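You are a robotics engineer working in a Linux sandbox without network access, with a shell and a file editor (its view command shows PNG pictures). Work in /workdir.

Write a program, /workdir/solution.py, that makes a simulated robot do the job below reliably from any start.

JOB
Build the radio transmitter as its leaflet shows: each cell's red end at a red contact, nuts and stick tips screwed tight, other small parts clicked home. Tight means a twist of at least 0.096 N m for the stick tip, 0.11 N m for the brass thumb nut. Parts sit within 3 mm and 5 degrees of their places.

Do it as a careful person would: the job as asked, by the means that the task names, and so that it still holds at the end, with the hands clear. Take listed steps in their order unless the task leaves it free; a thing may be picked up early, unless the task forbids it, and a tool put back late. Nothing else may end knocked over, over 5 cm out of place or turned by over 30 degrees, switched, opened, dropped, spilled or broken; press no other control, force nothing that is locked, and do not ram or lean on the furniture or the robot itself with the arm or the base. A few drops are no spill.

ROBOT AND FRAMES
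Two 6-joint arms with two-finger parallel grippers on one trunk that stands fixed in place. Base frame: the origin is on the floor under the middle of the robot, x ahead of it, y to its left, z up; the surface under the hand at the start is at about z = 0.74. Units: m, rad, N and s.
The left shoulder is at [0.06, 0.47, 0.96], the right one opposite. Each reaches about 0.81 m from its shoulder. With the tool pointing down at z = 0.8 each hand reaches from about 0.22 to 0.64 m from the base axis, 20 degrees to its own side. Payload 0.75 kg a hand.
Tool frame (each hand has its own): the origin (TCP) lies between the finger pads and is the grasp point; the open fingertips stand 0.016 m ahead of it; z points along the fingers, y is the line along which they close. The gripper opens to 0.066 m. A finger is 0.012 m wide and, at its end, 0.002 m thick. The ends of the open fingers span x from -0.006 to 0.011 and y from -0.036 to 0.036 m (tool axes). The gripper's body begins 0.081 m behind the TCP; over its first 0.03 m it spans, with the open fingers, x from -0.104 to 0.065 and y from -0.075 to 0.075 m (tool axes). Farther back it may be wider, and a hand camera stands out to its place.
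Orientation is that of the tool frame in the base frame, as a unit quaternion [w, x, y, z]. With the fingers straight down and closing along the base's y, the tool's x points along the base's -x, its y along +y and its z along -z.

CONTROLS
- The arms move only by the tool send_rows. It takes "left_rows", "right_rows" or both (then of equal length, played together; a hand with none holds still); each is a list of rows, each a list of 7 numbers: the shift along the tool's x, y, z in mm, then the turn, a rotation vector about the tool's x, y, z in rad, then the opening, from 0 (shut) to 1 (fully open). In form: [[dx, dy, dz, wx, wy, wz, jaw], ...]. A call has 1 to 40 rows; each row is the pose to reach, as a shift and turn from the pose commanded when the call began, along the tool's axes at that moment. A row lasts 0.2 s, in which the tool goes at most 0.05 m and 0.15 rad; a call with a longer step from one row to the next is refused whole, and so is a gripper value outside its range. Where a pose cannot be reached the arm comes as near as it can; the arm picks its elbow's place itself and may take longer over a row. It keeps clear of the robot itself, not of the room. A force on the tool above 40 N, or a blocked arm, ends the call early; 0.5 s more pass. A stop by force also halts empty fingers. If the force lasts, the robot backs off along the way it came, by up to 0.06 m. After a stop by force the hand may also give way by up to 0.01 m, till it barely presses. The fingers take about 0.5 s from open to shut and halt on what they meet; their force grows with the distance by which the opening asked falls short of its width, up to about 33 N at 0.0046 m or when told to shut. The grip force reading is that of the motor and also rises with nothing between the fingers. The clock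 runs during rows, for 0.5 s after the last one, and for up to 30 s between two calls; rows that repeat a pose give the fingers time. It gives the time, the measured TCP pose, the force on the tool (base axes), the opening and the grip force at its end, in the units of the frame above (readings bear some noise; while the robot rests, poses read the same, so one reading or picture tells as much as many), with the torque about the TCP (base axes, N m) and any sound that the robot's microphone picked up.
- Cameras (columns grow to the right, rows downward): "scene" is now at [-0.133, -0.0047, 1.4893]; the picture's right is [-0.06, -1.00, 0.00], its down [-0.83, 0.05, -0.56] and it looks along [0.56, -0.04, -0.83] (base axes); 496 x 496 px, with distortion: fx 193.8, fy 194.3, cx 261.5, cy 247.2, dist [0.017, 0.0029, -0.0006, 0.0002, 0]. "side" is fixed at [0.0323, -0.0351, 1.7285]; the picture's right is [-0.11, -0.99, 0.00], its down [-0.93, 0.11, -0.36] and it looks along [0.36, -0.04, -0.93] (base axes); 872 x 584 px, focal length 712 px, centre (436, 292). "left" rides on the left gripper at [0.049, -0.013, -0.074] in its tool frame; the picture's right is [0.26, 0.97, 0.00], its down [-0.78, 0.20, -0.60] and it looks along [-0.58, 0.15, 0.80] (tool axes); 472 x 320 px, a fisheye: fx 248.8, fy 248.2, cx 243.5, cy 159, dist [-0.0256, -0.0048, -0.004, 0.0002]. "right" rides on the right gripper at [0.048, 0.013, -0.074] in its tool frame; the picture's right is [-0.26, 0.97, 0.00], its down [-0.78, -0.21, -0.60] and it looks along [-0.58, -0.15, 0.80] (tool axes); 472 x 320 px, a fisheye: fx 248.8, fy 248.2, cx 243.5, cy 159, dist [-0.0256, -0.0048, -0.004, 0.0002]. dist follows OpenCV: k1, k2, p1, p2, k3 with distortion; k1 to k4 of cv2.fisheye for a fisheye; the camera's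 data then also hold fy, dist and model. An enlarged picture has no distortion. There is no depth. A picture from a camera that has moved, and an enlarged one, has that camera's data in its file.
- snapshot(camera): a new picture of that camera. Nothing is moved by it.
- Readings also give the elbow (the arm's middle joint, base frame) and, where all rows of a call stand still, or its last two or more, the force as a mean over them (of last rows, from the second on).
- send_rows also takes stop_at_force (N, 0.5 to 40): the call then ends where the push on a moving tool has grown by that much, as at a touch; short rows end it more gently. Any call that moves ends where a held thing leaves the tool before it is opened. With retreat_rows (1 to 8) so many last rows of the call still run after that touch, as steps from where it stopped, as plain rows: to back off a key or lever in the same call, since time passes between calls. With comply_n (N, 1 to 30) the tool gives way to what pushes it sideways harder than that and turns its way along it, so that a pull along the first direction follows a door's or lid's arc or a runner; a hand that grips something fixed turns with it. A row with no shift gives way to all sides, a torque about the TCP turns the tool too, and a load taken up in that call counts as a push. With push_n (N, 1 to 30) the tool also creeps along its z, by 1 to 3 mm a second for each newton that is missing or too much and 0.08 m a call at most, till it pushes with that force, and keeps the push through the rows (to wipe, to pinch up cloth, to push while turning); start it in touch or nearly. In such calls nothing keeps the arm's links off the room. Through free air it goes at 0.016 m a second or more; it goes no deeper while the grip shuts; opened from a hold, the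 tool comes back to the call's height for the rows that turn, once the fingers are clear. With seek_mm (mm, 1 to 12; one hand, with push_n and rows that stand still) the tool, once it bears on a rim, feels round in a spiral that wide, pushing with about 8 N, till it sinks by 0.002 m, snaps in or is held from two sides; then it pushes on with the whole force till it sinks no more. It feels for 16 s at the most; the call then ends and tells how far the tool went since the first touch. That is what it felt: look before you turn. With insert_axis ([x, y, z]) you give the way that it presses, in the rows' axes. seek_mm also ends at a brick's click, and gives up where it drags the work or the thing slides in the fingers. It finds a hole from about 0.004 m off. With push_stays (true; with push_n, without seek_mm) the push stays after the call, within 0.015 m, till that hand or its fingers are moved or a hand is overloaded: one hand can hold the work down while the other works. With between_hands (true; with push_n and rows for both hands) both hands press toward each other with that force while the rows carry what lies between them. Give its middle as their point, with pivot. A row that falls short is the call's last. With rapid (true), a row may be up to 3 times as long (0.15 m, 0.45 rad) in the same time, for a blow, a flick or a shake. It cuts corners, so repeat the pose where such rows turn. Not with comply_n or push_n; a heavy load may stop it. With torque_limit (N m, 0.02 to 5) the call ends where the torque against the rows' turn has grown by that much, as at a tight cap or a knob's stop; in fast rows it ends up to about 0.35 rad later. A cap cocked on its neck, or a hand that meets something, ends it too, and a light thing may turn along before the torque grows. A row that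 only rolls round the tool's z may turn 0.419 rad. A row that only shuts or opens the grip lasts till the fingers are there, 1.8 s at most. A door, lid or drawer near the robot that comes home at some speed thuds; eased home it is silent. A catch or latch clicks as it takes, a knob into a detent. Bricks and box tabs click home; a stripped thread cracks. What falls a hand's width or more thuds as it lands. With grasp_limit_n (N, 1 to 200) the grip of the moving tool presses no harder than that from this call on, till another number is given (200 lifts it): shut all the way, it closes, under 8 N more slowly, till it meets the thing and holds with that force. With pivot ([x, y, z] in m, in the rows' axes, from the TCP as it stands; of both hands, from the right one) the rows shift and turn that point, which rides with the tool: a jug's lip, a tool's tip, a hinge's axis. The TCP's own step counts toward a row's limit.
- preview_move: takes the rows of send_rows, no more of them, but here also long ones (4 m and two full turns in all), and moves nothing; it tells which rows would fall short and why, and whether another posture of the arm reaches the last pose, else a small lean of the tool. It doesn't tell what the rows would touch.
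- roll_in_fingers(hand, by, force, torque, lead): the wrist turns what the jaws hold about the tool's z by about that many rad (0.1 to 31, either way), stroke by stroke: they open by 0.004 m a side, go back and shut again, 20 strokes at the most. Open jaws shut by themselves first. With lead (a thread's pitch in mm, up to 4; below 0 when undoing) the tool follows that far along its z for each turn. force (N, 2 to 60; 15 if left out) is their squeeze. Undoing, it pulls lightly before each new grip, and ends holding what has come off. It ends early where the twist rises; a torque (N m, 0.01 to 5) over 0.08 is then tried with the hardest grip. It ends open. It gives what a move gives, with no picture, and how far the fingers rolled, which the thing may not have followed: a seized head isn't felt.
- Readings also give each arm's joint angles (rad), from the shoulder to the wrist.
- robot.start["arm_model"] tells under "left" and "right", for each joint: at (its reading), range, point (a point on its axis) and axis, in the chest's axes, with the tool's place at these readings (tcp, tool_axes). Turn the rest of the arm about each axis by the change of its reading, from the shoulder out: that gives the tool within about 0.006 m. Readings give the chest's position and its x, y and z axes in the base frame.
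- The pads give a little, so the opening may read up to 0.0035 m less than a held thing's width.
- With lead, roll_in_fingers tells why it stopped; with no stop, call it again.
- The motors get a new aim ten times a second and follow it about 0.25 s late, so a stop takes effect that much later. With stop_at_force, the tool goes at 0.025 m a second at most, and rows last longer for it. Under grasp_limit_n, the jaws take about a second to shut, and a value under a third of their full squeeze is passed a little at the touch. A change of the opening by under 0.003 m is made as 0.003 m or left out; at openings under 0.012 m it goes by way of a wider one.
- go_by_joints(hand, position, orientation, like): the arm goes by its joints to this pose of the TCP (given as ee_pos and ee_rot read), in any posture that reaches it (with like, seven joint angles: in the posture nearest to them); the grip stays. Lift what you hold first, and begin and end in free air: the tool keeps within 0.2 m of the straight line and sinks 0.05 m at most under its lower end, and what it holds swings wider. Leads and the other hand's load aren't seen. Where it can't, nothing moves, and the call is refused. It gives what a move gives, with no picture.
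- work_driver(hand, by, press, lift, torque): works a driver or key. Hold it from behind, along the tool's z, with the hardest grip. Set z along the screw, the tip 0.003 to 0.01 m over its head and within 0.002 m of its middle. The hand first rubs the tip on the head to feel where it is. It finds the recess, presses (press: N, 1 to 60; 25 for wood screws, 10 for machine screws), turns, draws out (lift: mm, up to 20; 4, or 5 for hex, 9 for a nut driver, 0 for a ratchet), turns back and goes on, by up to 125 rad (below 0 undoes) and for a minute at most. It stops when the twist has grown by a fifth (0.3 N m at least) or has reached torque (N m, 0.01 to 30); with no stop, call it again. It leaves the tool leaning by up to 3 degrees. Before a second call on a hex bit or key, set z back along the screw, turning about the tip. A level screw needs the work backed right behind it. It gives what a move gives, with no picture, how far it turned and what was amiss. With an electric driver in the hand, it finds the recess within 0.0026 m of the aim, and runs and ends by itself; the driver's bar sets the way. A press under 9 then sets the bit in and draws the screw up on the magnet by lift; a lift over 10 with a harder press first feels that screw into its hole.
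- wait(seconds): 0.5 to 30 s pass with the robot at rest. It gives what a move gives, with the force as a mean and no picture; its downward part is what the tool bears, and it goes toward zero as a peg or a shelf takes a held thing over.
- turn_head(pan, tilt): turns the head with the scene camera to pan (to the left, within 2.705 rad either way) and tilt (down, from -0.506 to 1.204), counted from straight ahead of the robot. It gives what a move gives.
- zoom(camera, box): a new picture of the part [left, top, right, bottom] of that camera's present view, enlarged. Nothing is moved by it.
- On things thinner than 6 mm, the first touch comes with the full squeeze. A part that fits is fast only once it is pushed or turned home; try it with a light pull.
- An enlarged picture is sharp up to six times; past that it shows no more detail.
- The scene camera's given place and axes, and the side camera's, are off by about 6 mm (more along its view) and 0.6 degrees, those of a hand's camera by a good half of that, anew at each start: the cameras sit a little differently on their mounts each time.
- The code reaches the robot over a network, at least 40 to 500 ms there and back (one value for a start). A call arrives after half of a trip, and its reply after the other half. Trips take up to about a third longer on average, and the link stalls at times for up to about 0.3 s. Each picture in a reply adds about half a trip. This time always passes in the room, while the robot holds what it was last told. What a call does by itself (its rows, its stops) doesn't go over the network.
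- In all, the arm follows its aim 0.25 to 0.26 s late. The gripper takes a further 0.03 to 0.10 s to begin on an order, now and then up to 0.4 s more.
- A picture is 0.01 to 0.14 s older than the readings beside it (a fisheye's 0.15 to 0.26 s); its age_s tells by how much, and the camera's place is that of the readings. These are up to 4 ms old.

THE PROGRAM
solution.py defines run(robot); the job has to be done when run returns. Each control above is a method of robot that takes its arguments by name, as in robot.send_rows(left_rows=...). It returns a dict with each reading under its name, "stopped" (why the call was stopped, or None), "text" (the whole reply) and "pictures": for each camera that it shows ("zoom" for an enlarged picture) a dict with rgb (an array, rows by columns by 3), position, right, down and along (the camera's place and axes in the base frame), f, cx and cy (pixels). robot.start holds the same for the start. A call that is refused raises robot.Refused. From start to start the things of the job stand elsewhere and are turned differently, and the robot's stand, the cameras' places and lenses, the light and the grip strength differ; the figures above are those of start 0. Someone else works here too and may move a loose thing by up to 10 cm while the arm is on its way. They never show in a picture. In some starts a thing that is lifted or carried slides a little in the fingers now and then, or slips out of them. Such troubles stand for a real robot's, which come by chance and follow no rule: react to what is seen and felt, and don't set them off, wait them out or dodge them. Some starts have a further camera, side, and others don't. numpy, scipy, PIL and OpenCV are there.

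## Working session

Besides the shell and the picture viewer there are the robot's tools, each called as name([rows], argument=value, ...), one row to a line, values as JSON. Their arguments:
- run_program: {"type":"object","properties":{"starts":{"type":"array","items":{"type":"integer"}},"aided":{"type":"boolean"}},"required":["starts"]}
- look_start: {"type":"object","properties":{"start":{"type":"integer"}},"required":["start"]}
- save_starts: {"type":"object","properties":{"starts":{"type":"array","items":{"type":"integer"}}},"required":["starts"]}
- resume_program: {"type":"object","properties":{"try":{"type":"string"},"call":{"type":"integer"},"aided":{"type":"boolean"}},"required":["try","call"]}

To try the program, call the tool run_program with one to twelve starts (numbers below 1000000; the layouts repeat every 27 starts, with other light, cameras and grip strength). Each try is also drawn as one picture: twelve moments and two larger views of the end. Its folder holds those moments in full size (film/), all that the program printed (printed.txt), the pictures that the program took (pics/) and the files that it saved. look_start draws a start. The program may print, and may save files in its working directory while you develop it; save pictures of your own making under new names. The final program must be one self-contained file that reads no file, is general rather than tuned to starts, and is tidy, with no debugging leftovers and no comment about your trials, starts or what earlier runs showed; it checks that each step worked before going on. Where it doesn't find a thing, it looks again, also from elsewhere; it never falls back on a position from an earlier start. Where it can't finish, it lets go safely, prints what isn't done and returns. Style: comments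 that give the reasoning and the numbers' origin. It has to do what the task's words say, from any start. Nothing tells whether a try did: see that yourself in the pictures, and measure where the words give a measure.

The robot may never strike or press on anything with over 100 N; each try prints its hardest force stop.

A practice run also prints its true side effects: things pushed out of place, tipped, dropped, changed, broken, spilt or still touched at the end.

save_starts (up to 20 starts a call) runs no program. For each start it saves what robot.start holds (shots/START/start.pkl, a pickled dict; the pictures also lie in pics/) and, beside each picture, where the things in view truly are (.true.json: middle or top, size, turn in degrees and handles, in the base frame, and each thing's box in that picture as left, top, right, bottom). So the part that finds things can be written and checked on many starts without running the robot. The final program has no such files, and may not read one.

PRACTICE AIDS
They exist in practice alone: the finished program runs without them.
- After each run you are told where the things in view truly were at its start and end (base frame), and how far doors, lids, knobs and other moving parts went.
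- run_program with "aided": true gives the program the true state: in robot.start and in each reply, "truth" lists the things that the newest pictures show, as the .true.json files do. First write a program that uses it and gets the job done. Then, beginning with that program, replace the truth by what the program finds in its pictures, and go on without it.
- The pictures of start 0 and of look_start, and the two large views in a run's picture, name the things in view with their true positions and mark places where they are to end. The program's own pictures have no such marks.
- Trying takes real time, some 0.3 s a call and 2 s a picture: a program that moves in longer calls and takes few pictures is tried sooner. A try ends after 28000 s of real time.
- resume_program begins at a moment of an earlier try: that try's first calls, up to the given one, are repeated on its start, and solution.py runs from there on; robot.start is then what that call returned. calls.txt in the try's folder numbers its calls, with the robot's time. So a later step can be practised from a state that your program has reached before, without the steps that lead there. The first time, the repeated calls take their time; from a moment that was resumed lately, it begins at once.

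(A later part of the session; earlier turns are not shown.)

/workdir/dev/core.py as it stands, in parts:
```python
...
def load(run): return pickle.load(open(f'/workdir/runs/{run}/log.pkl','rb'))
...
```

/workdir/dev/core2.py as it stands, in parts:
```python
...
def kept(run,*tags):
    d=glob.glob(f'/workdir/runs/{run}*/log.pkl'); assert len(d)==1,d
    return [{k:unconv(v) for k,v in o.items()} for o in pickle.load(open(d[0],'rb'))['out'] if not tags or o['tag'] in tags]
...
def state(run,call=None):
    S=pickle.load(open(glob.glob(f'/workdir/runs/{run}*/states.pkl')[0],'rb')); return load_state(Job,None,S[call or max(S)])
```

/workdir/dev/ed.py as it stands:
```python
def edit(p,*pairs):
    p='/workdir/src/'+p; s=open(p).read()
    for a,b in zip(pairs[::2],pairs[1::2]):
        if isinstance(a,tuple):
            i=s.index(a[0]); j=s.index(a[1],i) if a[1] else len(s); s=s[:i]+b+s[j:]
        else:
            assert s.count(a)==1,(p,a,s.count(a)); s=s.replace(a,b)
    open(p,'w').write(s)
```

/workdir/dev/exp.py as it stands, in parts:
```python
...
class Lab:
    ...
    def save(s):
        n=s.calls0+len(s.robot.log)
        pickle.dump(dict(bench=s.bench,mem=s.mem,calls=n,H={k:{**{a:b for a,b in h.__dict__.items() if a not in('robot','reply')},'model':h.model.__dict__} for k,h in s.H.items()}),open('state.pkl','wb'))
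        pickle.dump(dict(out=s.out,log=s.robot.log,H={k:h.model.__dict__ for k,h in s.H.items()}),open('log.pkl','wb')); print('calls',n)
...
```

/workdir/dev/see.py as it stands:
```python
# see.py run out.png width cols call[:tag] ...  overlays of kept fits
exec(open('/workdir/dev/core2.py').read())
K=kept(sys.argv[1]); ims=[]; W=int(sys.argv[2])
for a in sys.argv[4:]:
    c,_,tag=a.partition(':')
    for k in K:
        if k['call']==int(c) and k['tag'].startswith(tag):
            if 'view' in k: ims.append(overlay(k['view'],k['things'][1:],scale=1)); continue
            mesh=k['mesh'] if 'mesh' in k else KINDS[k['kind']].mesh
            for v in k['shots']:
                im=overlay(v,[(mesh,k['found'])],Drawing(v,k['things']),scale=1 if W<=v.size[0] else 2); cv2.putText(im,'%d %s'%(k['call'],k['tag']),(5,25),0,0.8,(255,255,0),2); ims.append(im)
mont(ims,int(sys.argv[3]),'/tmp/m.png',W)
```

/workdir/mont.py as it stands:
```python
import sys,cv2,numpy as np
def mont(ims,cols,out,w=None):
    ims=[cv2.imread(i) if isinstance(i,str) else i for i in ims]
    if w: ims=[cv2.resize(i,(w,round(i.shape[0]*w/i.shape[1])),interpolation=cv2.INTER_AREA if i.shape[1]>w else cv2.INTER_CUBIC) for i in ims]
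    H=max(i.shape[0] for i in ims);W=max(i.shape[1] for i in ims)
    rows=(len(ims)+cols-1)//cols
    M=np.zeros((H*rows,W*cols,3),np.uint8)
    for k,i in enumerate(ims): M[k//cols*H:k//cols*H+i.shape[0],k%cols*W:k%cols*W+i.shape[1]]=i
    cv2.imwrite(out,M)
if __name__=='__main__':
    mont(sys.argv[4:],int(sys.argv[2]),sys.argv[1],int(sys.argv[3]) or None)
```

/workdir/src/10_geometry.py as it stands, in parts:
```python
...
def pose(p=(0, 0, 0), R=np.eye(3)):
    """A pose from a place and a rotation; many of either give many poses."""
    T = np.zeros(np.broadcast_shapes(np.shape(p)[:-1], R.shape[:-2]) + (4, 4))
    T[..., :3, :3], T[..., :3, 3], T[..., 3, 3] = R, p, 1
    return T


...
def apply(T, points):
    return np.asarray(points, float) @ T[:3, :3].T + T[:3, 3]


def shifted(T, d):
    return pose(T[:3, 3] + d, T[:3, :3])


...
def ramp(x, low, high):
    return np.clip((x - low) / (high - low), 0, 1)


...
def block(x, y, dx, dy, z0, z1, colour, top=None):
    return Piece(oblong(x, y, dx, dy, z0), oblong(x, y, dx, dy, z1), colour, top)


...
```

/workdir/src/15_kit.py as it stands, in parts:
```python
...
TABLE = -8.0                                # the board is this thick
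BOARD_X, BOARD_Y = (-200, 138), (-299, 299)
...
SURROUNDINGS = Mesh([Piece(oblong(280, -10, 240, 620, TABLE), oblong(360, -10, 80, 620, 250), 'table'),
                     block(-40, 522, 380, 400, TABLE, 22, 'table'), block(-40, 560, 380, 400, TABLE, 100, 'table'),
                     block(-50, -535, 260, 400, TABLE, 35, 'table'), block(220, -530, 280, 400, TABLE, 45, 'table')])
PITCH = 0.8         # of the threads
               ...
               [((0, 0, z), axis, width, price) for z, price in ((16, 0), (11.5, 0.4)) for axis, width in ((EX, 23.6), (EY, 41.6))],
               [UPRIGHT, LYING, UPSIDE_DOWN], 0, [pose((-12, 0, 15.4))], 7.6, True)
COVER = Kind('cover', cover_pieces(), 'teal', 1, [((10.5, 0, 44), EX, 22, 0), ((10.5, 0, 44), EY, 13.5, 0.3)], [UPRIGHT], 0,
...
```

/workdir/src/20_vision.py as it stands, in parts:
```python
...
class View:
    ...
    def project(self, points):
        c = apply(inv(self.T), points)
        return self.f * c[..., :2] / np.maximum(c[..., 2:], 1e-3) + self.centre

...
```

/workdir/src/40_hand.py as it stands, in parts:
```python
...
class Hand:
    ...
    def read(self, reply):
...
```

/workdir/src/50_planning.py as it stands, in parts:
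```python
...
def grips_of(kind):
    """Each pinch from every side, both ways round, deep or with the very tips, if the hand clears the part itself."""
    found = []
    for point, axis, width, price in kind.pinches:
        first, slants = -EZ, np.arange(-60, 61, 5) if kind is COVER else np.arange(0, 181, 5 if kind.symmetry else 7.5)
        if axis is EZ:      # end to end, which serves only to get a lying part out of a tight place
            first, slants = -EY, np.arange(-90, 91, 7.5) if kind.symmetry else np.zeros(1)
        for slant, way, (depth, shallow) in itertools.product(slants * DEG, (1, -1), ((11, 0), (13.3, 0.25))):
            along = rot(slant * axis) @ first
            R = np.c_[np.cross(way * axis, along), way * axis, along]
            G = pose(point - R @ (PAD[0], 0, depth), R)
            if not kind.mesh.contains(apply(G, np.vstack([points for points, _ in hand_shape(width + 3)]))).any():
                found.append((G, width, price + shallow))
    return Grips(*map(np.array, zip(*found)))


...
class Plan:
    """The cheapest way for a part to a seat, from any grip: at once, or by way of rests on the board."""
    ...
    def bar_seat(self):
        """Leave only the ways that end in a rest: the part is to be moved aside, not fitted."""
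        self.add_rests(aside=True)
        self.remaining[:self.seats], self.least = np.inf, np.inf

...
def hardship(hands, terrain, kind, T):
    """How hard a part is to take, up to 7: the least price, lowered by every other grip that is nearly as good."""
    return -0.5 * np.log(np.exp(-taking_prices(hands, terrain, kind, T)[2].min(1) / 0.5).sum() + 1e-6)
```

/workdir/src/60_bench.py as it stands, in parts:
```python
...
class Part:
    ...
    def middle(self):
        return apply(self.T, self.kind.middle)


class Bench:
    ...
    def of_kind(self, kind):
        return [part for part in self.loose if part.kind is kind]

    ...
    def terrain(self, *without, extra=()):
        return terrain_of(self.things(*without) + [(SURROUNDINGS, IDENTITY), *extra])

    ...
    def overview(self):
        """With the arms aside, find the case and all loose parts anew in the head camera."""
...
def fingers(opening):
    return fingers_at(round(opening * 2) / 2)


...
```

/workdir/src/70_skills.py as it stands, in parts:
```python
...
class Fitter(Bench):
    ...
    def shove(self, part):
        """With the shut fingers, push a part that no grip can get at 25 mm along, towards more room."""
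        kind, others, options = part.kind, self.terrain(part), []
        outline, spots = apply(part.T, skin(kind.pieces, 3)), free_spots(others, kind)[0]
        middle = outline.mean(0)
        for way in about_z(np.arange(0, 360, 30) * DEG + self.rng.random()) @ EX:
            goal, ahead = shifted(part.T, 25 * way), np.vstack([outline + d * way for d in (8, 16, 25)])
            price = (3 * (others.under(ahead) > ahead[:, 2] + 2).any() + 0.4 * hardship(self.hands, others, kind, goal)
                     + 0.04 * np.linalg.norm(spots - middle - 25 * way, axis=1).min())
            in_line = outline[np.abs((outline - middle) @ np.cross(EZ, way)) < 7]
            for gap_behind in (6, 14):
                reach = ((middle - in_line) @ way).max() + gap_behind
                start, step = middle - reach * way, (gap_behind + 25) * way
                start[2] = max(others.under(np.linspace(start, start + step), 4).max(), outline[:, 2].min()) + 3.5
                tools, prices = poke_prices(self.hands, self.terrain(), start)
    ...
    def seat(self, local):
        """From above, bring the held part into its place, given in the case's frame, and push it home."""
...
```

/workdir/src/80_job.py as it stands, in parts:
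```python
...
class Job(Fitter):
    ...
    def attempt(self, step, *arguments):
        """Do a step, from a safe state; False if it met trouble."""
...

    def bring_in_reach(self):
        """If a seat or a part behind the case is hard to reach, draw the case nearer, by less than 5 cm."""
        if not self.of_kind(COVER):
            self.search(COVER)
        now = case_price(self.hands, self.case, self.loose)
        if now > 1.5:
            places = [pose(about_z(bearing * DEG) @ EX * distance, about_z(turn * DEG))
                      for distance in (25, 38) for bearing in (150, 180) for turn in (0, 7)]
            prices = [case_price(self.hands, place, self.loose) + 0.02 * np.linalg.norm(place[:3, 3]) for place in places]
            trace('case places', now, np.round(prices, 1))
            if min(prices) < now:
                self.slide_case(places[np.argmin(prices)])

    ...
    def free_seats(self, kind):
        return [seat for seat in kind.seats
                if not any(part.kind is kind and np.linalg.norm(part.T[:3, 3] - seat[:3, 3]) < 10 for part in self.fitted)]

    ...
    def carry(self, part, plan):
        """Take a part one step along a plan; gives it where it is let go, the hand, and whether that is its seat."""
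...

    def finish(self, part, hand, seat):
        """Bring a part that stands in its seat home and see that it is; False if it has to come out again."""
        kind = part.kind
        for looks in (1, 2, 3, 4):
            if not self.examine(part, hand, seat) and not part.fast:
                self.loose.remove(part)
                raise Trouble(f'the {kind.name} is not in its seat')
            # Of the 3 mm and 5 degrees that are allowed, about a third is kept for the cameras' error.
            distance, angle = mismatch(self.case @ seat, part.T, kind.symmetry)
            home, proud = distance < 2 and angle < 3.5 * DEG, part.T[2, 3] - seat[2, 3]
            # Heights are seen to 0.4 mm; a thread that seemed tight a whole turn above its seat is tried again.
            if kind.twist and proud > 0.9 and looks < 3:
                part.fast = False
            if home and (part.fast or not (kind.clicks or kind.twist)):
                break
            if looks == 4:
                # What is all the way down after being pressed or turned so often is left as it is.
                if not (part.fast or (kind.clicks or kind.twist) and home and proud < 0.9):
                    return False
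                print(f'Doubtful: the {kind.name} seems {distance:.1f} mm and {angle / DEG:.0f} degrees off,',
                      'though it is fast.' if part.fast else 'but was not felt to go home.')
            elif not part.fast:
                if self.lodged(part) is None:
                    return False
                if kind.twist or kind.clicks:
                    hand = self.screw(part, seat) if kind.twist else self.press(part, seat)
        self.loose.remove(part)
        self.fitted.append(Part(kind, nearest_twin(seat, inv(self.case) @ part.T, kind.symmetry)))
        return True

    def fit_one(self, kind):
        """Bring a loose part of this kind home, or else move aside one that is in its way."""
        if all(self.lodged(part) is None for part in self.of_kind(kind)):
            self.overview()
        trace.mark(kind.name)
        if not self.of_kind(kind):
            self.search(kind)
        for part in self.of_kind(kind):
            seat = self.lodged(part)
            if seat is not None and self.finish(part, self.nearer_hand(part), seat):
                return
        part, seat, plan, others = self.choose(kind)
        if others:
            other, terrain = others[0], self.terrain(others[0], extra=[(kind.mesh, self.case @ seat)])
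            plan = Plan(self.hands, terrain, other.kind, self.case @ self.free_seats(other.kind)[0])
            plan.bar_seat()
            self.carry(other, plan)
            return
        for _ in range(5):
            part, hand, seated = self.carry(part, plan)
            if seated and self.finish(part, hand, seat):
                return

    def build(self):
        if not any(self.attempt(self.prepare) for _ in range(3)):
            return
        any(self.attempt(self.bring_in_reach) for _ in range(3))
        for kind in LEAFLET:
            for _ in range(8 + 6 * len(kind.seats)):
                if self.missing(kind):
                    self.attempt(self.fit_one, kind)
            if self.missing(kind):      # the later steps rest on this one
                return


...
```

View /tmp/m.png

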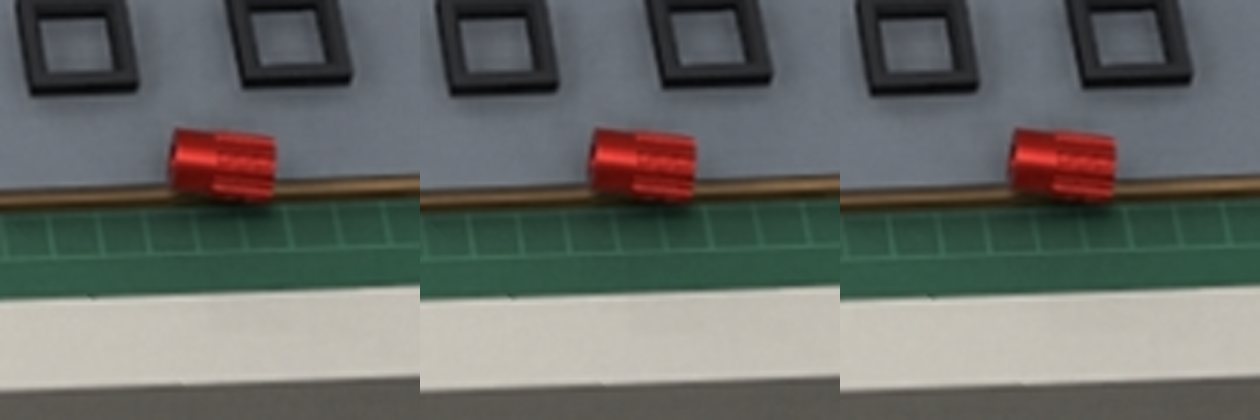

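```bash
cd /workdir && python3 - <<'E'
exec(open('dev/ed.py').read())
edit('80_job.py',
"    def bring_in_reach(self):",
'''    def secure(self):
        """Move inwards what lies along the board's front edge, where the first jolt could roll it off the table."""
        self.overview()
        for part in sorted(self.loose, key=lambda part: part.kind.radius):
            if not part.kind.symmetry and abs(part.T[1, 2]) > 0.8 and abs(part.middle[0] - BOARD_X[0]) < 7:
                self.move_aside(part)

    def bring_in_reach(self):''',
"    def finish(self, part, hand, seat):",
'''    def move_aside(self, part, extra=()):
        """Set a part down where there is room, also for these extra things, and where it has a good way to its seat."""
        plan = Plan(self.hands, self.terrain(part, extra=extra), part.kind, self.case @ self.free_seats(part.kind)[0])
        plan.bar_seat()
        self.carry(part, plan)

    def finish(self, part, hand, seat):''',
("            other, terrain = others[0]","            return\n        for _ in range(5)"),
"            self.move_aside(others[0], [(kind.mesh, self.case @ seat)])\n",
"        any(self.attempt(self.bring_in_reach) for _ in range(3))\n",
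"        for step in (self.secure, self.bring_in_reach):\n            any(self.attempt(step) for _ in range(3))\n")
E
for f in runs/04[012]_*/trace.txt; do awk -v f=$f '/== state/{d=($4=="display")} d&&/ sink /{if(!n)a=$0; n++; b=$0; if($NF>0&&!r){r=$0}; if($NF>0&&$NF!=t){t=$NF;l=$0}} d&&/examined display/{if(r){print substr(f,6,12),"first rim:",r; print "        last try:",l; print "        end:",b; print "        ",$0}; n=0;r="";t=0}' $f; done | sed 's/  */ /g' | cut -c1-120 | head -48
```

```text
040_start126 first rim: 654 sink [0.18 1.44 5.29] [-0.29 0.11 -0.33] [-5.7 -3.9 4.2] 1
 last try: 654 sink [0.18 1.44 5.29] [-0.29 0.11 -0.33] [-5.7 -3.9 4.2] 1
 end: 654 sink [0.18 1.44 5.29] [-0.29 0.11 -0.33] [-5.7 -3.9 4.2] 1
 675 examined display 0.82 795 [-0.17 -0.36 0.38 -1.95 -0.06 0.14]
040_start156 first rim: 640 sink [ 0.48 -0.2 6.6 ] [-0.2 -0.03 -0.21] [-5.4 -4.4 4.6] 1
 last try: 644 sink [0.75 0.11 6.28] [-0. 0.07 -0.23] [-3.2 -1.5 3.1] 5
 end: 647 sink [ 0.36 -0.18 5.76] [ 0.26 0.32 -0.21] [-2.2 -0.9 5.1] 5
 663 examined display 0.64 981 [ 1.17 0. -0.07 0.79 -3.37 -0.34]
041_start117 first rim: 619 sink [0.31 0.24 6.11] [ 0.19 -0.28 -0.31] [-2.4 -3.7 6.7] 1
 last try: 627 sink [0.36 0.09 6.03] [ 0.15 0.02 -0.4 ] [-0.2 -1. 6.5] 8
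 end: 627 sink [0.36 0.09 6.03] [ 0.15 0.02 -0.4 ] [-0.2 -1. 6.5] 8
 650 examined display 0.74 963 [-0.25 -0.09 -0.09 0.23 1.43 -0.08]
041_start142 first rim: 742 sink [ 0.4 -0.25 7.39] [-0.12 0.19 -0. ] [-2.2 -0.9 3.3] 1
 last try: 745 sink [ 0.28 -0.1 6.03] [-0.49 0.15 -0.13] [ 0.6 -1.2 5.6] 3
 end: 745 sink [ 0.28 -0.1 6.03] [-0.49 0.15 -0.13] [ 0.6 -1.2 5.6] 3
 765 examined display 0.84 995 [-0.15 -0.2 0.11 0.03 0.01 0.09]
041_start151 first rim: 624 sink [0.93 0.93 7.86] [ 0.1 0.1 -0.08] [-3.9 -2.5 4.7] 1
 last try: 629 sink [0.54 0.74 5.97] [ 0.1 0.46 -0.25] [4.7 2.5 5.2] 3
 end: 629 sink [0.54 0.74 5.97] [ 0.1 0.46 -0.25] [4.7 2.5 5.2] 3
 651 examined display 0.82 919 [-0.45 -0.05 0.19 0.7 1.54 -0.16]
042_start118 first rim: 579 sink [0.88 0.26 8.01] [ 0.22 -0.16 -0.33] [-1. -1.4 7.2] 1
 last try: 581 sink [0.54 0.07 7.43] [ 0.02 0.07 -0.2 ] [1.5 0.1 2. ] 3
 end: 582 sink [0.22 0.11 5.8 ] [ 0.06 0. -0.26] [2.2 2. 4.5] 3
 601 examined display 0.74 1068 [ 0.44 -0.02 -0.45 0.9 -0.4 -0.19]
042_start119 first rim: 623 sink [ 0.01 -0.34 6.45] [-0.32 0.21 -0.22] [-2.4 -3.1 4.2] 1
 last try: 628 sink [ 0.68 -0.13 5.88] [-0.27 0.17 -0.19] [-3.2 -3.5 5.9] 6
 end: 628 sink [ 0.68 -0.13 5.88] [-0.27 0.17 -0.19] [-3.2 -3.5 5.9] 6
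 646 examined display 0.81 998 [ 0.04 -0.35 0.1 0.23 0.59 -0.15]
042_start123 first rim: 604 sink [0.73 1.89 5.64] [-0.18 -0.08 -0.3 ] [-2. -1.8 4.6] 1
 last try: 604 sink [0.73 1.89 5.64] [-0.18 -0.08 -0.3 ] [-2. -1.8 4.6] 1
 end: 604 sink [0.73 1.89 5.64] [-0.18 -0.08 -0.3 ] [-2. -1.8 4.6] 1
 623 examined display 0.80 1019 [ 0.22 -0.14 0.19 0.12 -0.31 -0.69]
042_start125 first rim: 631 sink [ 0.36 -0.25 7.41] [ 0.17 -0.18 -0.34] [-4.4 -4.7 5. ] 1
 last try: 636 sink [ 0.22 -0.37 6.94] [ 0.18 -0.08 -0.28] [-3.4 -2.4 2. ] 6
 end: 638 sink [ 0.43 -0.35 5.46] [ 0.1 0.04 -0.63] [-4.5 -3.5 5.7] 6
 653 examined display 0.83 956 [-0.03 0.01 0.56 2.32 -0.02 -0.32]
042_start127 first rim: 644 sink [ 0.48 -0.07 8.04] [0.18 0.14 0.34] [-1.8 2.7 1.3] 1
 last try: 648 sink [ 0.55 -0.09 6.03] [0.28 0.45 0.29] [ 0.6 -1.6 5. ] 2
 end: 648 sink [ 0.55 -0.09 6.03] [0.28 0.45 0.29] [ 0.6 -1.6 5. ] 2
 666 examined display 0.78 956 [ 0.2 0.25 0.24 -0.44 -1.43 0.22]
```

```bash
cd /workdir && awk '$1>=181 && $1<=232' runs/042_start125/trace.txt | cut -c1-170; awk '$1>=309 && $1<=335' runs/042_start125/trace.txt | cut -c1-170; echo; awk '$1>=2454 && $1<=2530' runs/041_start148/trace.txt | grep -v " sink\| case" | cut -c1-170
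```

```text
 181 overview case 0.81 [ 0.58  0.35  0.02  0.   -0.   -0.  ]
 181 == state cell 235s
 181 options [(4.1, [-219, 302, 1], -9, 0)]
 189 measure cell 2 1.40 1.40 [-218.07  303.67    1.17] [0.89 0.46 0.03]
 189 grip inf left [-208.24  308.82   -2.03] [-0.89 -0.46 -0.03] 18
 189 shove 11.62 [-38.88   3.11   0.  ] [-271.6  290.7    0.3] [-0.04  0.17 -0.98]
 197 settled 3 [-0.04  0.2  -0.39] 0.50
 200 !! TROUBLE Trouble there is no way to take the cell @ carry:122 < fit_one:189 < attempt:16
 210 overview case 0.81 [ 0.58  0.35  0.02  0.   -0.   -0.  ]
 210 == state cell 266s
 210 options [(4.4, [-231, 310, 1], -9, 0)]
 217 measure cell 2 1.46 1.46 [-229.9   309.87    1.95] [0.96 0.27 0.  ]
 217 grip 4.76 left [-228.9   308.43   15.49] [ 0.06  0.31 -0.95] 18
 222 last look cell 0.58 245 0.74 [-0.74  1.66  0.03] [ 0.09  0.49 -0.4 ]
 226 settled 3 [-0.39 -0.33  0.34] 1.50
 227 gripped 17.00 18 30.60
 230 in hand cell 0.42 0.60 229 [ 0.62 -0.63  3.09 -0.22  2.64  0.21]
 230 release 2.08 False [-103.85   42.97    9.  ] [-0.5  -0.87  0.  ] [-0.1  -0.18 -0.98]
 309 overview case 0.76 [ 0.11  0.21  0.01 -0.   -0.    0.  ]
 309 == state stick unit 342s
 309 options [(3.2, [110, -89, 28], 52, 0), (1.6, [110, -89, 28], -52, 0), (2.9, [66, -181, 28], 52, 0), (1.4, [66, -181, 28], -52, 0)]
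 316 measure stick unit 2 0.38 0.18 [  66.49 -180.4    28.09] [-0. -0.  1.]
 320 measure stick unit 3 0.46 0.28 [   3.86 -206.98   32.23] [ 0.04 -0.09  1.  ]
 323 measure stick unit 4 0.66 0.36 [   2.17 -207.87   28.96] [0.01 0.04 1.  ]
 323 !! TROUBLE Trouble the stick unit is not where it seemed to be @ measure:266 < carry:117 < fit_one:189 < attempt:16
 332 overview case 0.76 [ 0.11  0.19  0.   -0.   -0.    0.  ]
 332 == state stick unit 387s
 332 options [(3.2, [110, -89, 28], 52, 0), (1.6, [110, -89, 28], -52, 0), (3.0, [2, -208, 28], 52, 0), (1.3, [2, -208, 28], -52, 0)]

2454 == state aerial 2260s
2454 options [(0.9, [-50, -255, 45], 0, 0)]
2464 measure aerial 2 1.09 1.09 [ -48.26 -255.18   44.73] [0. 0. 1.]
2468 measure aerial 3 1.09 1.09 [ -48.41 -255.36   45.01] [-0.  0.  1.]
2468 grip 0.97 right [ -46.91 -262.68   28.34] [-0.08  0.37 -0.92] 12.80
2476 last look aerial 0.54 72 0.21 [-2.04 -2.51 -0.06] [-1.57  1.42 -0.  ]
2480 settled 3 [-0.56 -0.12  0.66] 1.90
2481 gripped 11.50 12.80 33.20
2484 in hand aerial 0.25 0.27 89 [ 0.63  0.27 -0.38 -0.64  0.92 -0.02]
2484 !! TROUBLE Trouble the aerial does not show in the fingers as it should @ look_at_hold:114 < take:96 < carry:123 < fit_one:189
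2491 settled 3 [0.03 0.07 0.05] 2.60
2501 == state aerial 2299s
2501 options [(0.9, [-51, -255, 46], 0, 0)]
2511 measure aerial 2 1.14 1.14 [ -49.25 -255.6    44.73] [ 0. -0.  1.]
2511 grip 0.89 right [ -55.03 -250.86   28.07] [ 0.29 -0.24 -0.92] 12.80
2517 last look aerial 0.60 87 0.20 [-0.83 -2.72  0.03] [-1.68  0.04  0.  ]
2521 settled 3 [0.21 0.41 0.49] 0.60
2522 gripped 11.50 12.80 32.50
2525 in hand aerial 0.30 0.22 79 [ 0.1  -0.24  0.4   0.62 -0.58 -0.  ]
2525 release 0.13 True [ 17.   -34.19  40.5 ] [0. 0. 1.] [ 0.11  0.35 -0.93]
```

```bash
cd /workdir && cat > /tmp/g3.py <<'E'
import json,glob,numpy as np,collections
D=collections.defaultdict(list)
for s in range(27):
  o=np.array([485,-20,748.])+[*{3:(100,0),21:(50,-50),24:(50,-50),26:(0,-50)}.get(s%27,(0,0)),0]
  for f in glob.glob(f'shots/{s}/pics/*.true.json'):
    for t in json.load(open(f))['things']:
        if 'centre' in t and t['name'].split()[-1] not in('tip','cell','knob','nut','unit','module','aerial','cover'):
            D[t['name']].append([*(np.array(t['centre'])*1000-o),*np.array(t['size'])*1000,t['yaw'],t['foot_top_z'][1]*1000-748])
for n,v in D.items(): v=np.array(v); print(n,len(v),v.min(0).round(),np.ptp(v,axis=0).round().max())
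E
python3 /tmp/g3.py; python3 - <<'E'
exec(open('/workdir/dev/core2.py').read())
import PIL.Image
o=kept('042_start125','overview')[1]; v=o['view']; im=np.asarray(v.rgb).astype(np.uint8).copy()
for x in (-220,-240,-260):
    for y in range(-400,401,20):
        u=v.project([[x,y,-8]])[0]; cv2.circle(im,tuple(int(a) for a in u),1,(255,0,0),-1)
for y in (320,360,400):
    for x in range(-240,160,20):
        u=v.project([[x,y,-8]])[0]; cv2.circle(im,tuple(int(a) for a in u),1,(255,0,255),-1)
PIL.Image.fromarray(im).save('/tmp/m.png')
E
```

```text
grey project board 76 [-30.   0.   2. 600. 340.  20. -90.  12.] 0.0
transmitter case 72 [  0.   0.  25. 190. 132.  51. -90.  51.] 0.0
folded club t-shirt 68 [ -55. -448.    2.  215.  244.   21.  -91.   14.] 21.0
```

View /tmp/m.png

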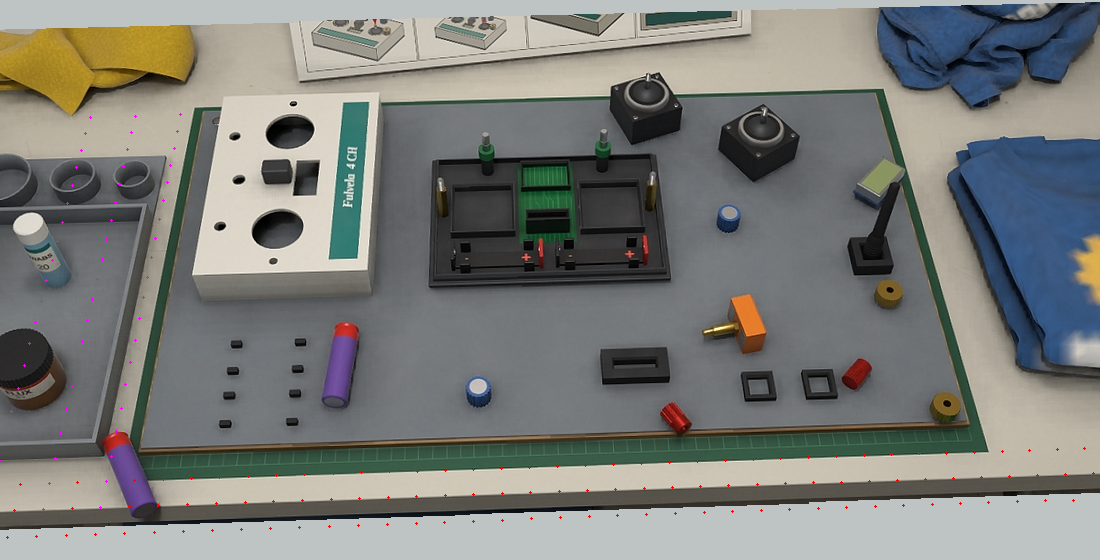

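```bash
cd /workdir && python3 - <<'E'
exec(open('dev/ed.py').read())
edit('15_kit.py',
"""                     block(-40, 522, 380, 400, TABLE, 22, 'table'), block(-40, 560, 380, 400, TABLE, 100, 'table'),
""","""                     block(-30, 522, 360, 400, TABLE, 22, 'table'), block(-15, 555, 330, 400, TABLE, 45, 'table'),
                     block(30, 560, 240, 400, TABLE, 100, 'table'), block(-30, 640, 360, 400, TABLE, 100, 'table'),
""","[pose((-12, 0, 15.4))], 7.6, True)","[pose((-12, 0, 15.4))], 8.3, True)")
edit('70_skills.py',
"""            goal, ahead = shifted(part.T, 25 * way)""",
"""            if way[0] < 0 and middle[0] + 25 * way[0] < BOARD_X[0] + 20:       # the table ends 38 mm beyond the board
                continue
            goal, ahead = shifted(part.T, 25 * way)""")
E
grep -h "in hand aerial" runs/039*/trace.txt runs/04*/trace.txt | awk '{printf "%s ", ($5>$6?$5:$6)}'; echo; grep -h "in hand" runs/039*/trace.txt runs/04*/trace.txt | grep -v aerial | awk '{for(i=4;i<=NF;i++) if($i ~ /^[01]\.[0-9][0-9]$/){m=($i>$(i+1)?$i:$(i+1)); if(m<0.4) printf "%s:%s ", $4, m; break}}'; echo; python3 dev/see.py 041_start148 400 4 2476 2484 2517 2525 | tail -1
```

```text
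0.80 0.82 0.77 0.72 0.79 0.71 0.32 0.37 0.40 0.58 0.73 0.71 0.74 0.75 0.74 0.74 0.79 0.74 0.72 0.72 0.79 0.85 0.88 0.87 0.53 0.54 0.54 0.77 0.72 0.76 0.29 0.38 0.34 0.68 0.73 0.86 0.27 0.30 0.44 0.47 0.88 0.80 0.78 0.79 0.83 0.80 0.43 0.51 0.53 0.61 0.76 0.77 0.74 0.80 0.83 0.80 0.42 0.38 0.34 
radio:0.31 stick:0.32 
```

View /tmp/m.png

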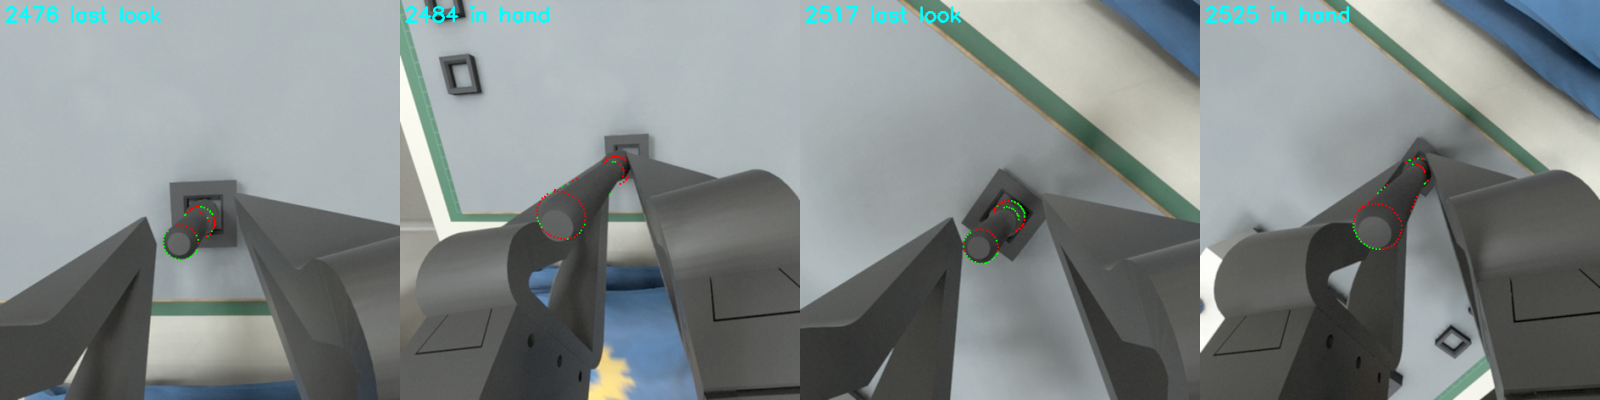

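```bash
cd /workdir && python3 - <<'E'
exec(open('dev/ed.py').read())
edit('50_planning.py',
"""                found.append((G, width, price + shallow))
""","""                # A part that reaches up to the lens shows only against the dark fingers.
                to_lens = np.linalg.norm(kind.corners - apply(G, MOUNTS['left'][:3, 3] * (1, 0, 1)), axis=1).min()
                found.append((G, width, price + shallow + 0.5 * ramp(to_lens, 42, 30)))
""")
E
python3 - <<'E'
exec(open('/workdir/dev/core2.py').read())
g=grips_of(AERIAL); print([(round(float(np.degrees(np.arctan2(G[2,0],-G[2,2])))),round(float(p),2)) for G,p,w in zip(g.G,g.price,g.width) if w==12.8 and G[2,2]<-0.7 and abs(p%1-0.25)>0.001][:24])
J=state('042_start125',181); p=J.of_kind(CELL)[0]; p.T=[o for o in kept('042_start125','measure') if o['call']==189][0]['found']; print(hardship(J.hands,J.terrain(p),CELL,p.T))
E
```

```text
[(0, 0.0), (0, 0.0), (7, 0.27), (7, 0.48), (-7, 0.0), (15, 0.5), (15, 0.73), (-15, 0.0), (23, 0.5), (23, 0.75), (-23, 0.0), (30, 0.5), (30, 0.75), (-30, 0.0), (38, 0.5), (38, 0.75), (-38, 0.0), (45, 0.4), (45, 0.56), (-45, 0.0)]
-0.43703076
```

run_program(starts=[150,152,128,130,131,133])

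```text
start 150: the program ran to its end; ended at 3830 s after 2410 calls; force stops 0; side effects: none; picture: runs/043_start150/film.png
truly, at the start (base frame, m): stick unit middle [0.598, -0.129, 0.776], turned -91.0 degrees; stick unit middle [0.58, -0.267, 0.776], turned -94.0 degrees; transmitter cover middle [0.51, 0.185, 0.773], turned 0.0 degrees; lithium cell middle [0.287, 0.137, 0.757], turned -130.0 degrees; stick tip middle [0.368, -0.17, 0.755], turned 115.0 degrees; trim knob middle [0.287, -0.095, 0.756], turned -133.0 degrees; brass thumb nut middle [0.401, -0.3, 0.754], turned 118.0 degrees; lithium cell middle [0.36, 0.195, 0.757], turned 90.0 degrees; stick tip middle [0.287, -0.194, 0.755], turned -98.0 degrees; trim knob middle [0.598, -0.181, 0.756], turned 122.0 degrees; brass thumb nut middle [0.42, -0.243, 0.754], turned -166.0 degrees; display module middle [0.287, 0.017, 0.757], turned 18.0 degrees; radio module middle [0.509, -0.228, 0.76], turned 31.0 degrees; transmitter aerial middle [0.435, -0.275, 0.794], turned -90.0 degrees; grey project board middle [0.455, -0.02, 0.75], turned -90.0 degrees; transmitter case middle [0.485, -0.02, 0.773], turned -90.0 degrees
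truly, at the end (base frame, m): stick unit middle [0.478, 0.014, 0.782], turned -95.0 degrees; stick unit middle [0.471, -0.09, 0.782], turned -94.0 degrees; transmitter cover middle [0.468, -0.038, 0.779], turned -94.0 degrees; lithium cell middle [0.422, -0.076, 0.766], turned -94.0 degrees; stick tip middle [0.478, 0.014, 0.814], turned 156.0 degrees; trim knob middle [0.516, -0.089, 0.797], turned 63.0 degrees; brass thumb nut middle [0.48, 0.046, 0.794], turned 60.0 degrees; lithium cell middle [0.427, 0.006, 0.766], turned -94.0 degrees; stick tip middle [0.471, -0.09, 0.814], turned 150.0 degrees; trim knob middle [0.522, 0.007, 0.797], turned 83.0 degrees; brass thumb nut middle [0.469, -0.122, 0.794], turned -106.0 degrees; display module middle [0.456, -0.037, 0.774], turned 87.0 degrees; radio module middle [0.51, -0.04, 0.776], turned 86.0 degrees; transmitter aerial middle [0.51, -0.04, 0.835], turned -10.0 degrees; dusting brush middle [0.34, 0.465, 0.783], turned -90.0 degrees; alcohol bottle middle [0.445, 0.47, 0.788], turned -90.0 degrees
built the right arm was stopped: stopped in row 5 (right hand): the held thing left the tool; the commanded pose is now the measured one
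calls 2410 real 2067 s

start 152: the program ran to its end; ended at 3820 s after 2297 calls; force stops 0; side effects: none; picture: runs/043_start152/film.png
truly, at the start (base frame, m): stick unit middle [0.551, -0.201, 0.776], turned 123.0 degrees; stick unit middle [0.595, -0.109, 0.776], turned -70.0 degrees; transmitter cover middle [0.51, 0.185, 0.773], turned 0.0 degrees; lithium cell middle [0.266, 0.282, 0.749], turned 28.0 degrees; stick tip middle [0.293, -0.106, 0.754], turned 122.0 degrees; trim knob middle [0.32, 0.036, 0.756], turned -158.0 degrees; brass thumb nut middle [0.294, -0.301, 0.754], turned -141.0 degrees; lithium cell middle [0.347, 0.138, 0.757], turned -5.0 degrees; stick tip middle [0.326, -0.243, 0.754], turned 47.0 degrees; trim knob middle [0.476, -0.167, 0.756], turned 86.0 degrees; brass thumb nut middle [0.396, -0.281, 0.754], turned 59.0 degrees; display module middle [0.507, -0.296, 0.757], turned -43.0 degrees; radio module middle [0.367, -0.154, 0.76], turned -169.0 degrees; transmitter aerial middle [0.435, -0.275, 0.794], turned -90.0 degrees; grey project board middle [0.455, -0.02, 0.75], turned -90.0 degrees; transmitter case middle [0.485, -0.02, 0.773], turned -90.0 degrees
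truly, at the end (base frame, m): stick unit middle [0.477, -0.097, 0.782], turned -93.0 degrees; stick unit middle [0.482, 0.006, 0.782], turned -3.0 degrees; transmitter cover middle [0.473, -0.045, 0.779], turned -93.0 degrees; lithium cell middle [0.427, -0.084, 0.766], turned -93.0 degrees; stick tip middle [0.477, -0.097, 0.814], turned 140.0 degrees; trim knob middle [0.527, 0.0, 0.797], turned -64.0 degrees; brass thumb nut middle [0.475, -0.129, 0.794], turned 88.0 degrees; lithium cell middle [0.431, -0.002, 0.766], turned -93.0 degrees; stick tip middle [0.482, 0.006, 0.814], turned 140.0 degrees; trim knob middle [0.522, -0.096, 0.797], turned 9.0 degrees; brass thumb nut middle [0.483, 0.038, 0.794], turned 114.0 degrees; display module middle [0.461, -0.045, 0.773], turned -93.0 degrees; radio module middle [0.515, -0.047, 0.776], turned 87.0 degrees; transmitter aerial middle [0.515, -0.047, 0.835], turned -25.0 degrees; dusting brush middle [0.34, 0.465, 0.783], turned -90.0 degrees; alcohol bottle middle [0.445, 0.47, 0.788], turned -90.0 degrees
built None
calls 2297 real 2040 s

start 128: the program ran to its end; ended at 4973 s after 2499 calls; force stops 0; side effects: none; picture: runs/043_start128/film.png
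truly, at the start (base frame, m): stick unit middle [0.457, -0.177, 0.776], turned -160.0 degrees; stick unit middle [0.64, -0.274, 0.773], turned 91.0 degrees; transmitter cover middle [0.51, 0.185, 0.773], turned 0.0 degrees; lithium cell middle [0.315, 0.195, 0.757], turned -90.0 degrees; stick tip middle [0.335, -0.189, 0.755], turned 81.0 degrees; trim knob middle [0.316, -0.255, 0.756], turned -9.0 degrees; brass thumb nut middle [0.365, -0.282, 0.754], turned 115.0 degrees; lithium cell middle [0.341, 0.107, 0.757], turned 93.0 degrees; stick tip middle [0.264, -0.26, 0.746], turned 40.0 degrees; trim knob middle [0.275, -0.015, 0.751], turned -137.0 degrees; brass thumb nut middle [0.47, -0.258, 0.754], turned -108.0 degrees; display module middle [0.286, -0.106, 0.757], turned -120.0 degrees; radio module middle [0.527, -0.166, 0.76], turned 129.0 degrees; transmitter aerial middle [0.435, -0.275, 0.794], turned -90.0 degrees; folded club t-shirt middle [0.43, -0.468, 0.771], turned -89.0 degrees; folded club t-shirt middle [0.438, -0.463, 0.75], turned -91.0 degrees
truly, at the end (base frame, m): stick unit middle [0.482, -0.075, 0.782], turned -3.0 degrees; stick unit middle [0.487, 0.028, 0.782], turned 177.0 degrees; transmitter cover middle [0.479, -0.023, 0.779], turned -93.0 degrees; lithium cell middle [0.433, -0.062, 0.766], turned -92.0 degrees; stick tip middle [0.487, 0.028, 0.814], turned 96.0 degrees; trim knob middle [0.528, -0.074, 0.797], turned 99.0 degrees; brass thumb nut middle [0.481, -0.108, 0.794], turned -178.0 degrees; lithium cell middle [0.437, 0.02, 0.766], turned -93.0 degrees; stick tip middle [0.482, -0.075, 0.814], turned -75.0 degrees; trim knob middle [0.532, 0.022, 0.797], turned 180.0 degrees; brass thumb nut middle [0.489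, 0.06, 0.794], turned -23.0 degrees; display module middle [0.467, -0.023, 0.773], turned 87.0 degrees; radio module middle [0.521, -0.025, 0.776], turned -93.0 degrees; transmitter aerial middle [0.521, -0.025, 0.835], turned -156.0 degrees; dusting brush middle [0.34, 0.465, 0.783], turned -90.0 degrees; alcohol bottle middle [0.445, 0.47, 0.788], turned -90.0 degrees
built the right arm was stopped: stopped in row 8 (right hand): the held thing left the tool; the commanded pose is now the measured one
calls 2499 real 2377 s

start 130: the program ran to its end; ended at 4002 s after 2409 calls; force stops 0; side effects: none; picture: runs/043_start130/film.png
truly, at the start (base frame, m): stick unit middle [0.58, -0.185, 0.776], turned -85.0 degrees; stick unit middle [0.574, -0.286, 0.776], turned 134.0 degrees; transmitter cover middle [0.51, 0.185, 0.773], turned 0.0 degrees; lithium cell middle [0.319, 0.262, 0.757], turned 49.0 degrees; stick tip middle [0.313, -0.133, 0.755], turned -51.0 degrees; trim knob middle [0.382, -0.222, 0.756], turned -30.0 degrees; brass thumb nut middle [0.299, -0.307, 0.754], turned -34.0 degrees; lithium cell middle [0.356, 0.131, 0.757], turned 8.0 degrees; stick tip middle [0.32, -0.215, 0.758], turned -90.0 degrees; trim knob middle [0.472, -0.282, 0.756], turned -87.0 degrees; brass thumb nut middle [0.348, -0.297, 0.754], turned -114.0 degrees; display module middle [0.334, 0.03, 0.757], turned -149.0 degrees; radio module middle [0.507, -0.21, 0.76], turned 97.0 degrees; transmitter aerial middle [0.435, -0.275, 0.794], turned -90.0 degrees; grey project board middle [0.455, -0.02, 0.75], turned -90.0 degrees; transmitter case middle [0.485, -0.02, 0.773], turned -90.0 degrees
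truly, at the end (base frame, m): stick unit middle [0.472, 0.025, 0.782], turned 178.0 degrees; stick unit middle [0.468, -0.079, 0.782], turned -92.0 degrees; transmitter cover middle [0.464, -0.028, 0.779], turned -92.0 degrees; lithium cell middle [0.421, 0.015, 0.766], turned -92.0 degrees; stick tip middle [0.472, 0.025, 0.814], turned -174.0 degrees; trim knob middle [0.516, 0.019, 0.797], turned 48.0 degrees; brass thumb nut middle [0.472, 0.057, 0.794], turned 66.0 degrees; lithium cell middle [0.419, -0.067, 0.767], turned -91.0 degrees; stick tip middle [0.468, -0.079, 0.814], turned 160.0 degrees; trim knob middle [0.514, -0.077, 0.797], turned 166.0 degrees; brass thumb nut middle [0.468, -0.111, 0.794], turned 111.0 degrees; display module middle [0.452, -0.027, 0.773], turned -92.0 degrees; radio module middle [0.506, -0.028, 0.776], turned 88.0 degrees; transmitter aerial middle [0.506, -0.028, 0.835], turned 35.0 degrees; dusting brush middle [0.34, 0.465, 0.783], turned -90.0 degrees; alcohol bottle middle [0.445, 0.47, 0.788], turned -90.0 degrees
built the radio module has moved
calls 2409 real 2125 s

start 131: the program ran to its end; ended at 3654 s after 2399 calls; force stops 0; side effects: none; picture: runs/043_start131/film.png
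truly, at the start (base frame, m): stick unit middle [0.541, -0.163, 0.776], turned 106.0 degrees; stick unit middle [0.534, -0.291, 0.776], turned 25.0 degrees; transmitter cover middle [0.51, 0.185, 0.773], turned 0.0 degrees; lithium cell middle [0.29, 0.153, 0.757], turned 111.0 degrees; stick tip middle [0.32, -0.17, 0.758], turned -90.0 degrees; trim knob middle [0.276, -0.028, 0.748], turned -85.0 degrees; brass thumb nut middle [0.32, -0.265, 0.754], turned -90.0 degrees; lithium cell middle [0.368, 0.116, 0.757], turned -26.0 degrees; stick tip middle [0.294, -0.194, 0.754], turned 117.0 degrees; trim knob middle [0.292, -0.062, 0.756], turned 78.0 degrees; brass thumb nut middle [0.364, -0.312, 0.754], turned -96.0 degrees; display module middle [0.421, -0.214, 0.757], turned 45.0 degrees; radio module middle [0.479, -0.154, 0.76], turned 71.0 degrees; transmitter aerial middle [0.435, -0.275, 0.794], turned -90.0 degrees; grey project board middle [0.455, -0.02, 0.75], turned -90.0 degrees; transmitter case middle [0.485, -0.02, 0.773], turned -90.0 degrees
truly, at the end (base frame, m): stick unit middle [0.478, 0.011, 0.782], turned -7.0 degrees; stick unit middle [0.467, -0.093, 0.782], turned -7.0 degrees; transmitter cover middle [0.467, -0.041, 0.779], turned -96.0 degrees; lithium cell middle [0.419, -0.077, 0.766], turned -95.0 degrees; stick tip middle [0.467, -0.093, 0.814], turned 133.0 degrees; trim knob middle [0.522, 0.002, 0.797], turned 143.0 degrees; brass thumb nut middle [0.481, 0.043, 0.794], turned -3.0 degrees; lithium cell middle [0.427, 0.005, 0.766], turned -96.0 degrees; stick tip middle [0.478, 0.011, 0.814], turned 47.0 degrees; trim knob middle [0.513, -0.093, 0.797], turned -24.0 degrees; brass thumb nut middle [0.464, -0.125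, 0.794], turned 20.0 degrees; display module middle [0.455, -0.039, 0.773], turned -96.0 degrees; radio module middle [0.508, -0.045, 0.776], turned -96.0 degrees; transmitter aerial middle [0.508, -0.045, 0.835], turned -29.0 degrees; dusting brush middle [0.34, 0.465, 0.783], turned -90.0 degrees; alcohol bottle middle [0.445, 0.47, 0.788], turned -90.0 degrees
built None
calls 2399 real 1926 s

start 133: the program ran to its end; ended at 4004 s after 2330 calls; force stops 0; side effects: none; picture: runs/043_start133/film.png
truly, at the start (base frame, m): stick unit middle [0.544, -0.155, 0.776], turned 178.0 degrees; stick unit middle [0.601, -0.249, 0.776], turned 174.0 degrees; transmitter cover middle [0.472, 0.181, 0.773], turned 4.0 degrees; lithium cell middle [0.315, 0.195, 0.757], turned -90.0 degrees; stick tip middle [0.276, -0.175, 0.746], turned -176.0 degrees; trim knob middle [0.287, 0.131, 0.756], turned 13.0 degrees; brass thumb nut middle [0.272, -0.249, 0.75], turned 89.0 degrees; lithium cell middle [0.332, 0.07, 0.757], turned -159.0 degrees; stick tip middle [0.32, -0.215, 0.758], turned -90.0 degrees; trim knob middle [0.498, -0.282, 0.756], turned 133.0 degrees; brass thumb nut middle [0.39, -0.27, 0.754], turned 141.0 degrees; display module middle [0.339, -0.268, 0.757], turned 151.0 degrees; radio module middle [0.599, -0.065, 0.76], turned 161.0 degrees; transmitter aerial middle [0.435, -0.275, 0.794], turned -90.0 degrees; grey project board middle [0.455, -0.02, 0.75], turned -90.0 degrees; transmitter case middle [0.485, -0.02, 0.773], turned -90.0 degrees
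truly, at the end (base frame, m): stick unit middle [0.471, -0.08, 0.782], turned 176.0 degrees; stick unit middle [0.476, 0.024, 0.782], turned 87.0 degrees; transmitter cover middle [0.468, -0.028, 0.779], turned -93.0 degrees; lithium cell middle [0.422, -0.067, 0.766], turned -93.0 degrees; stick tip middle [0.279, -0.271, 0.746], turned 180.0 degrees; trim knob middle [0.521, 0.017, 0.797], turned -46.0 degrees; brass thumb nut middle [0.478, 0.055, 0.794], turned 62.0 degrees; lithium cell middle [0.426, 0.015, 0.766], turned -94.0 degrees; stick tip middle [0.471, -0.08, 0.814], turned 142.0 degrees; trim knob middle [0.516, -0.079, 0.797], turned 50.0 degrees; brass thumb nut middle [0.469, -0.112, 0.794], turned -158.0 degrees; display module middle [0.456, -0.027, 0.774], turned -93.0 degrees; radio module middle [0.51, -0.03, 0.776], turned 87.0 degrees; transmitter aerial middle [0.435, -0.275, 0.794], turned -90.0 degrees; dusting brush middle [0.34, 0.465, 0.783], turned -90.0 degrees; flux jar middle [0.345, 0.365, 0.765], turned -90.0 degrees
[('stick tip', 1), ('aerial', 1)] there is no way to take the stick tip
calls 2330 real 2049 s
```

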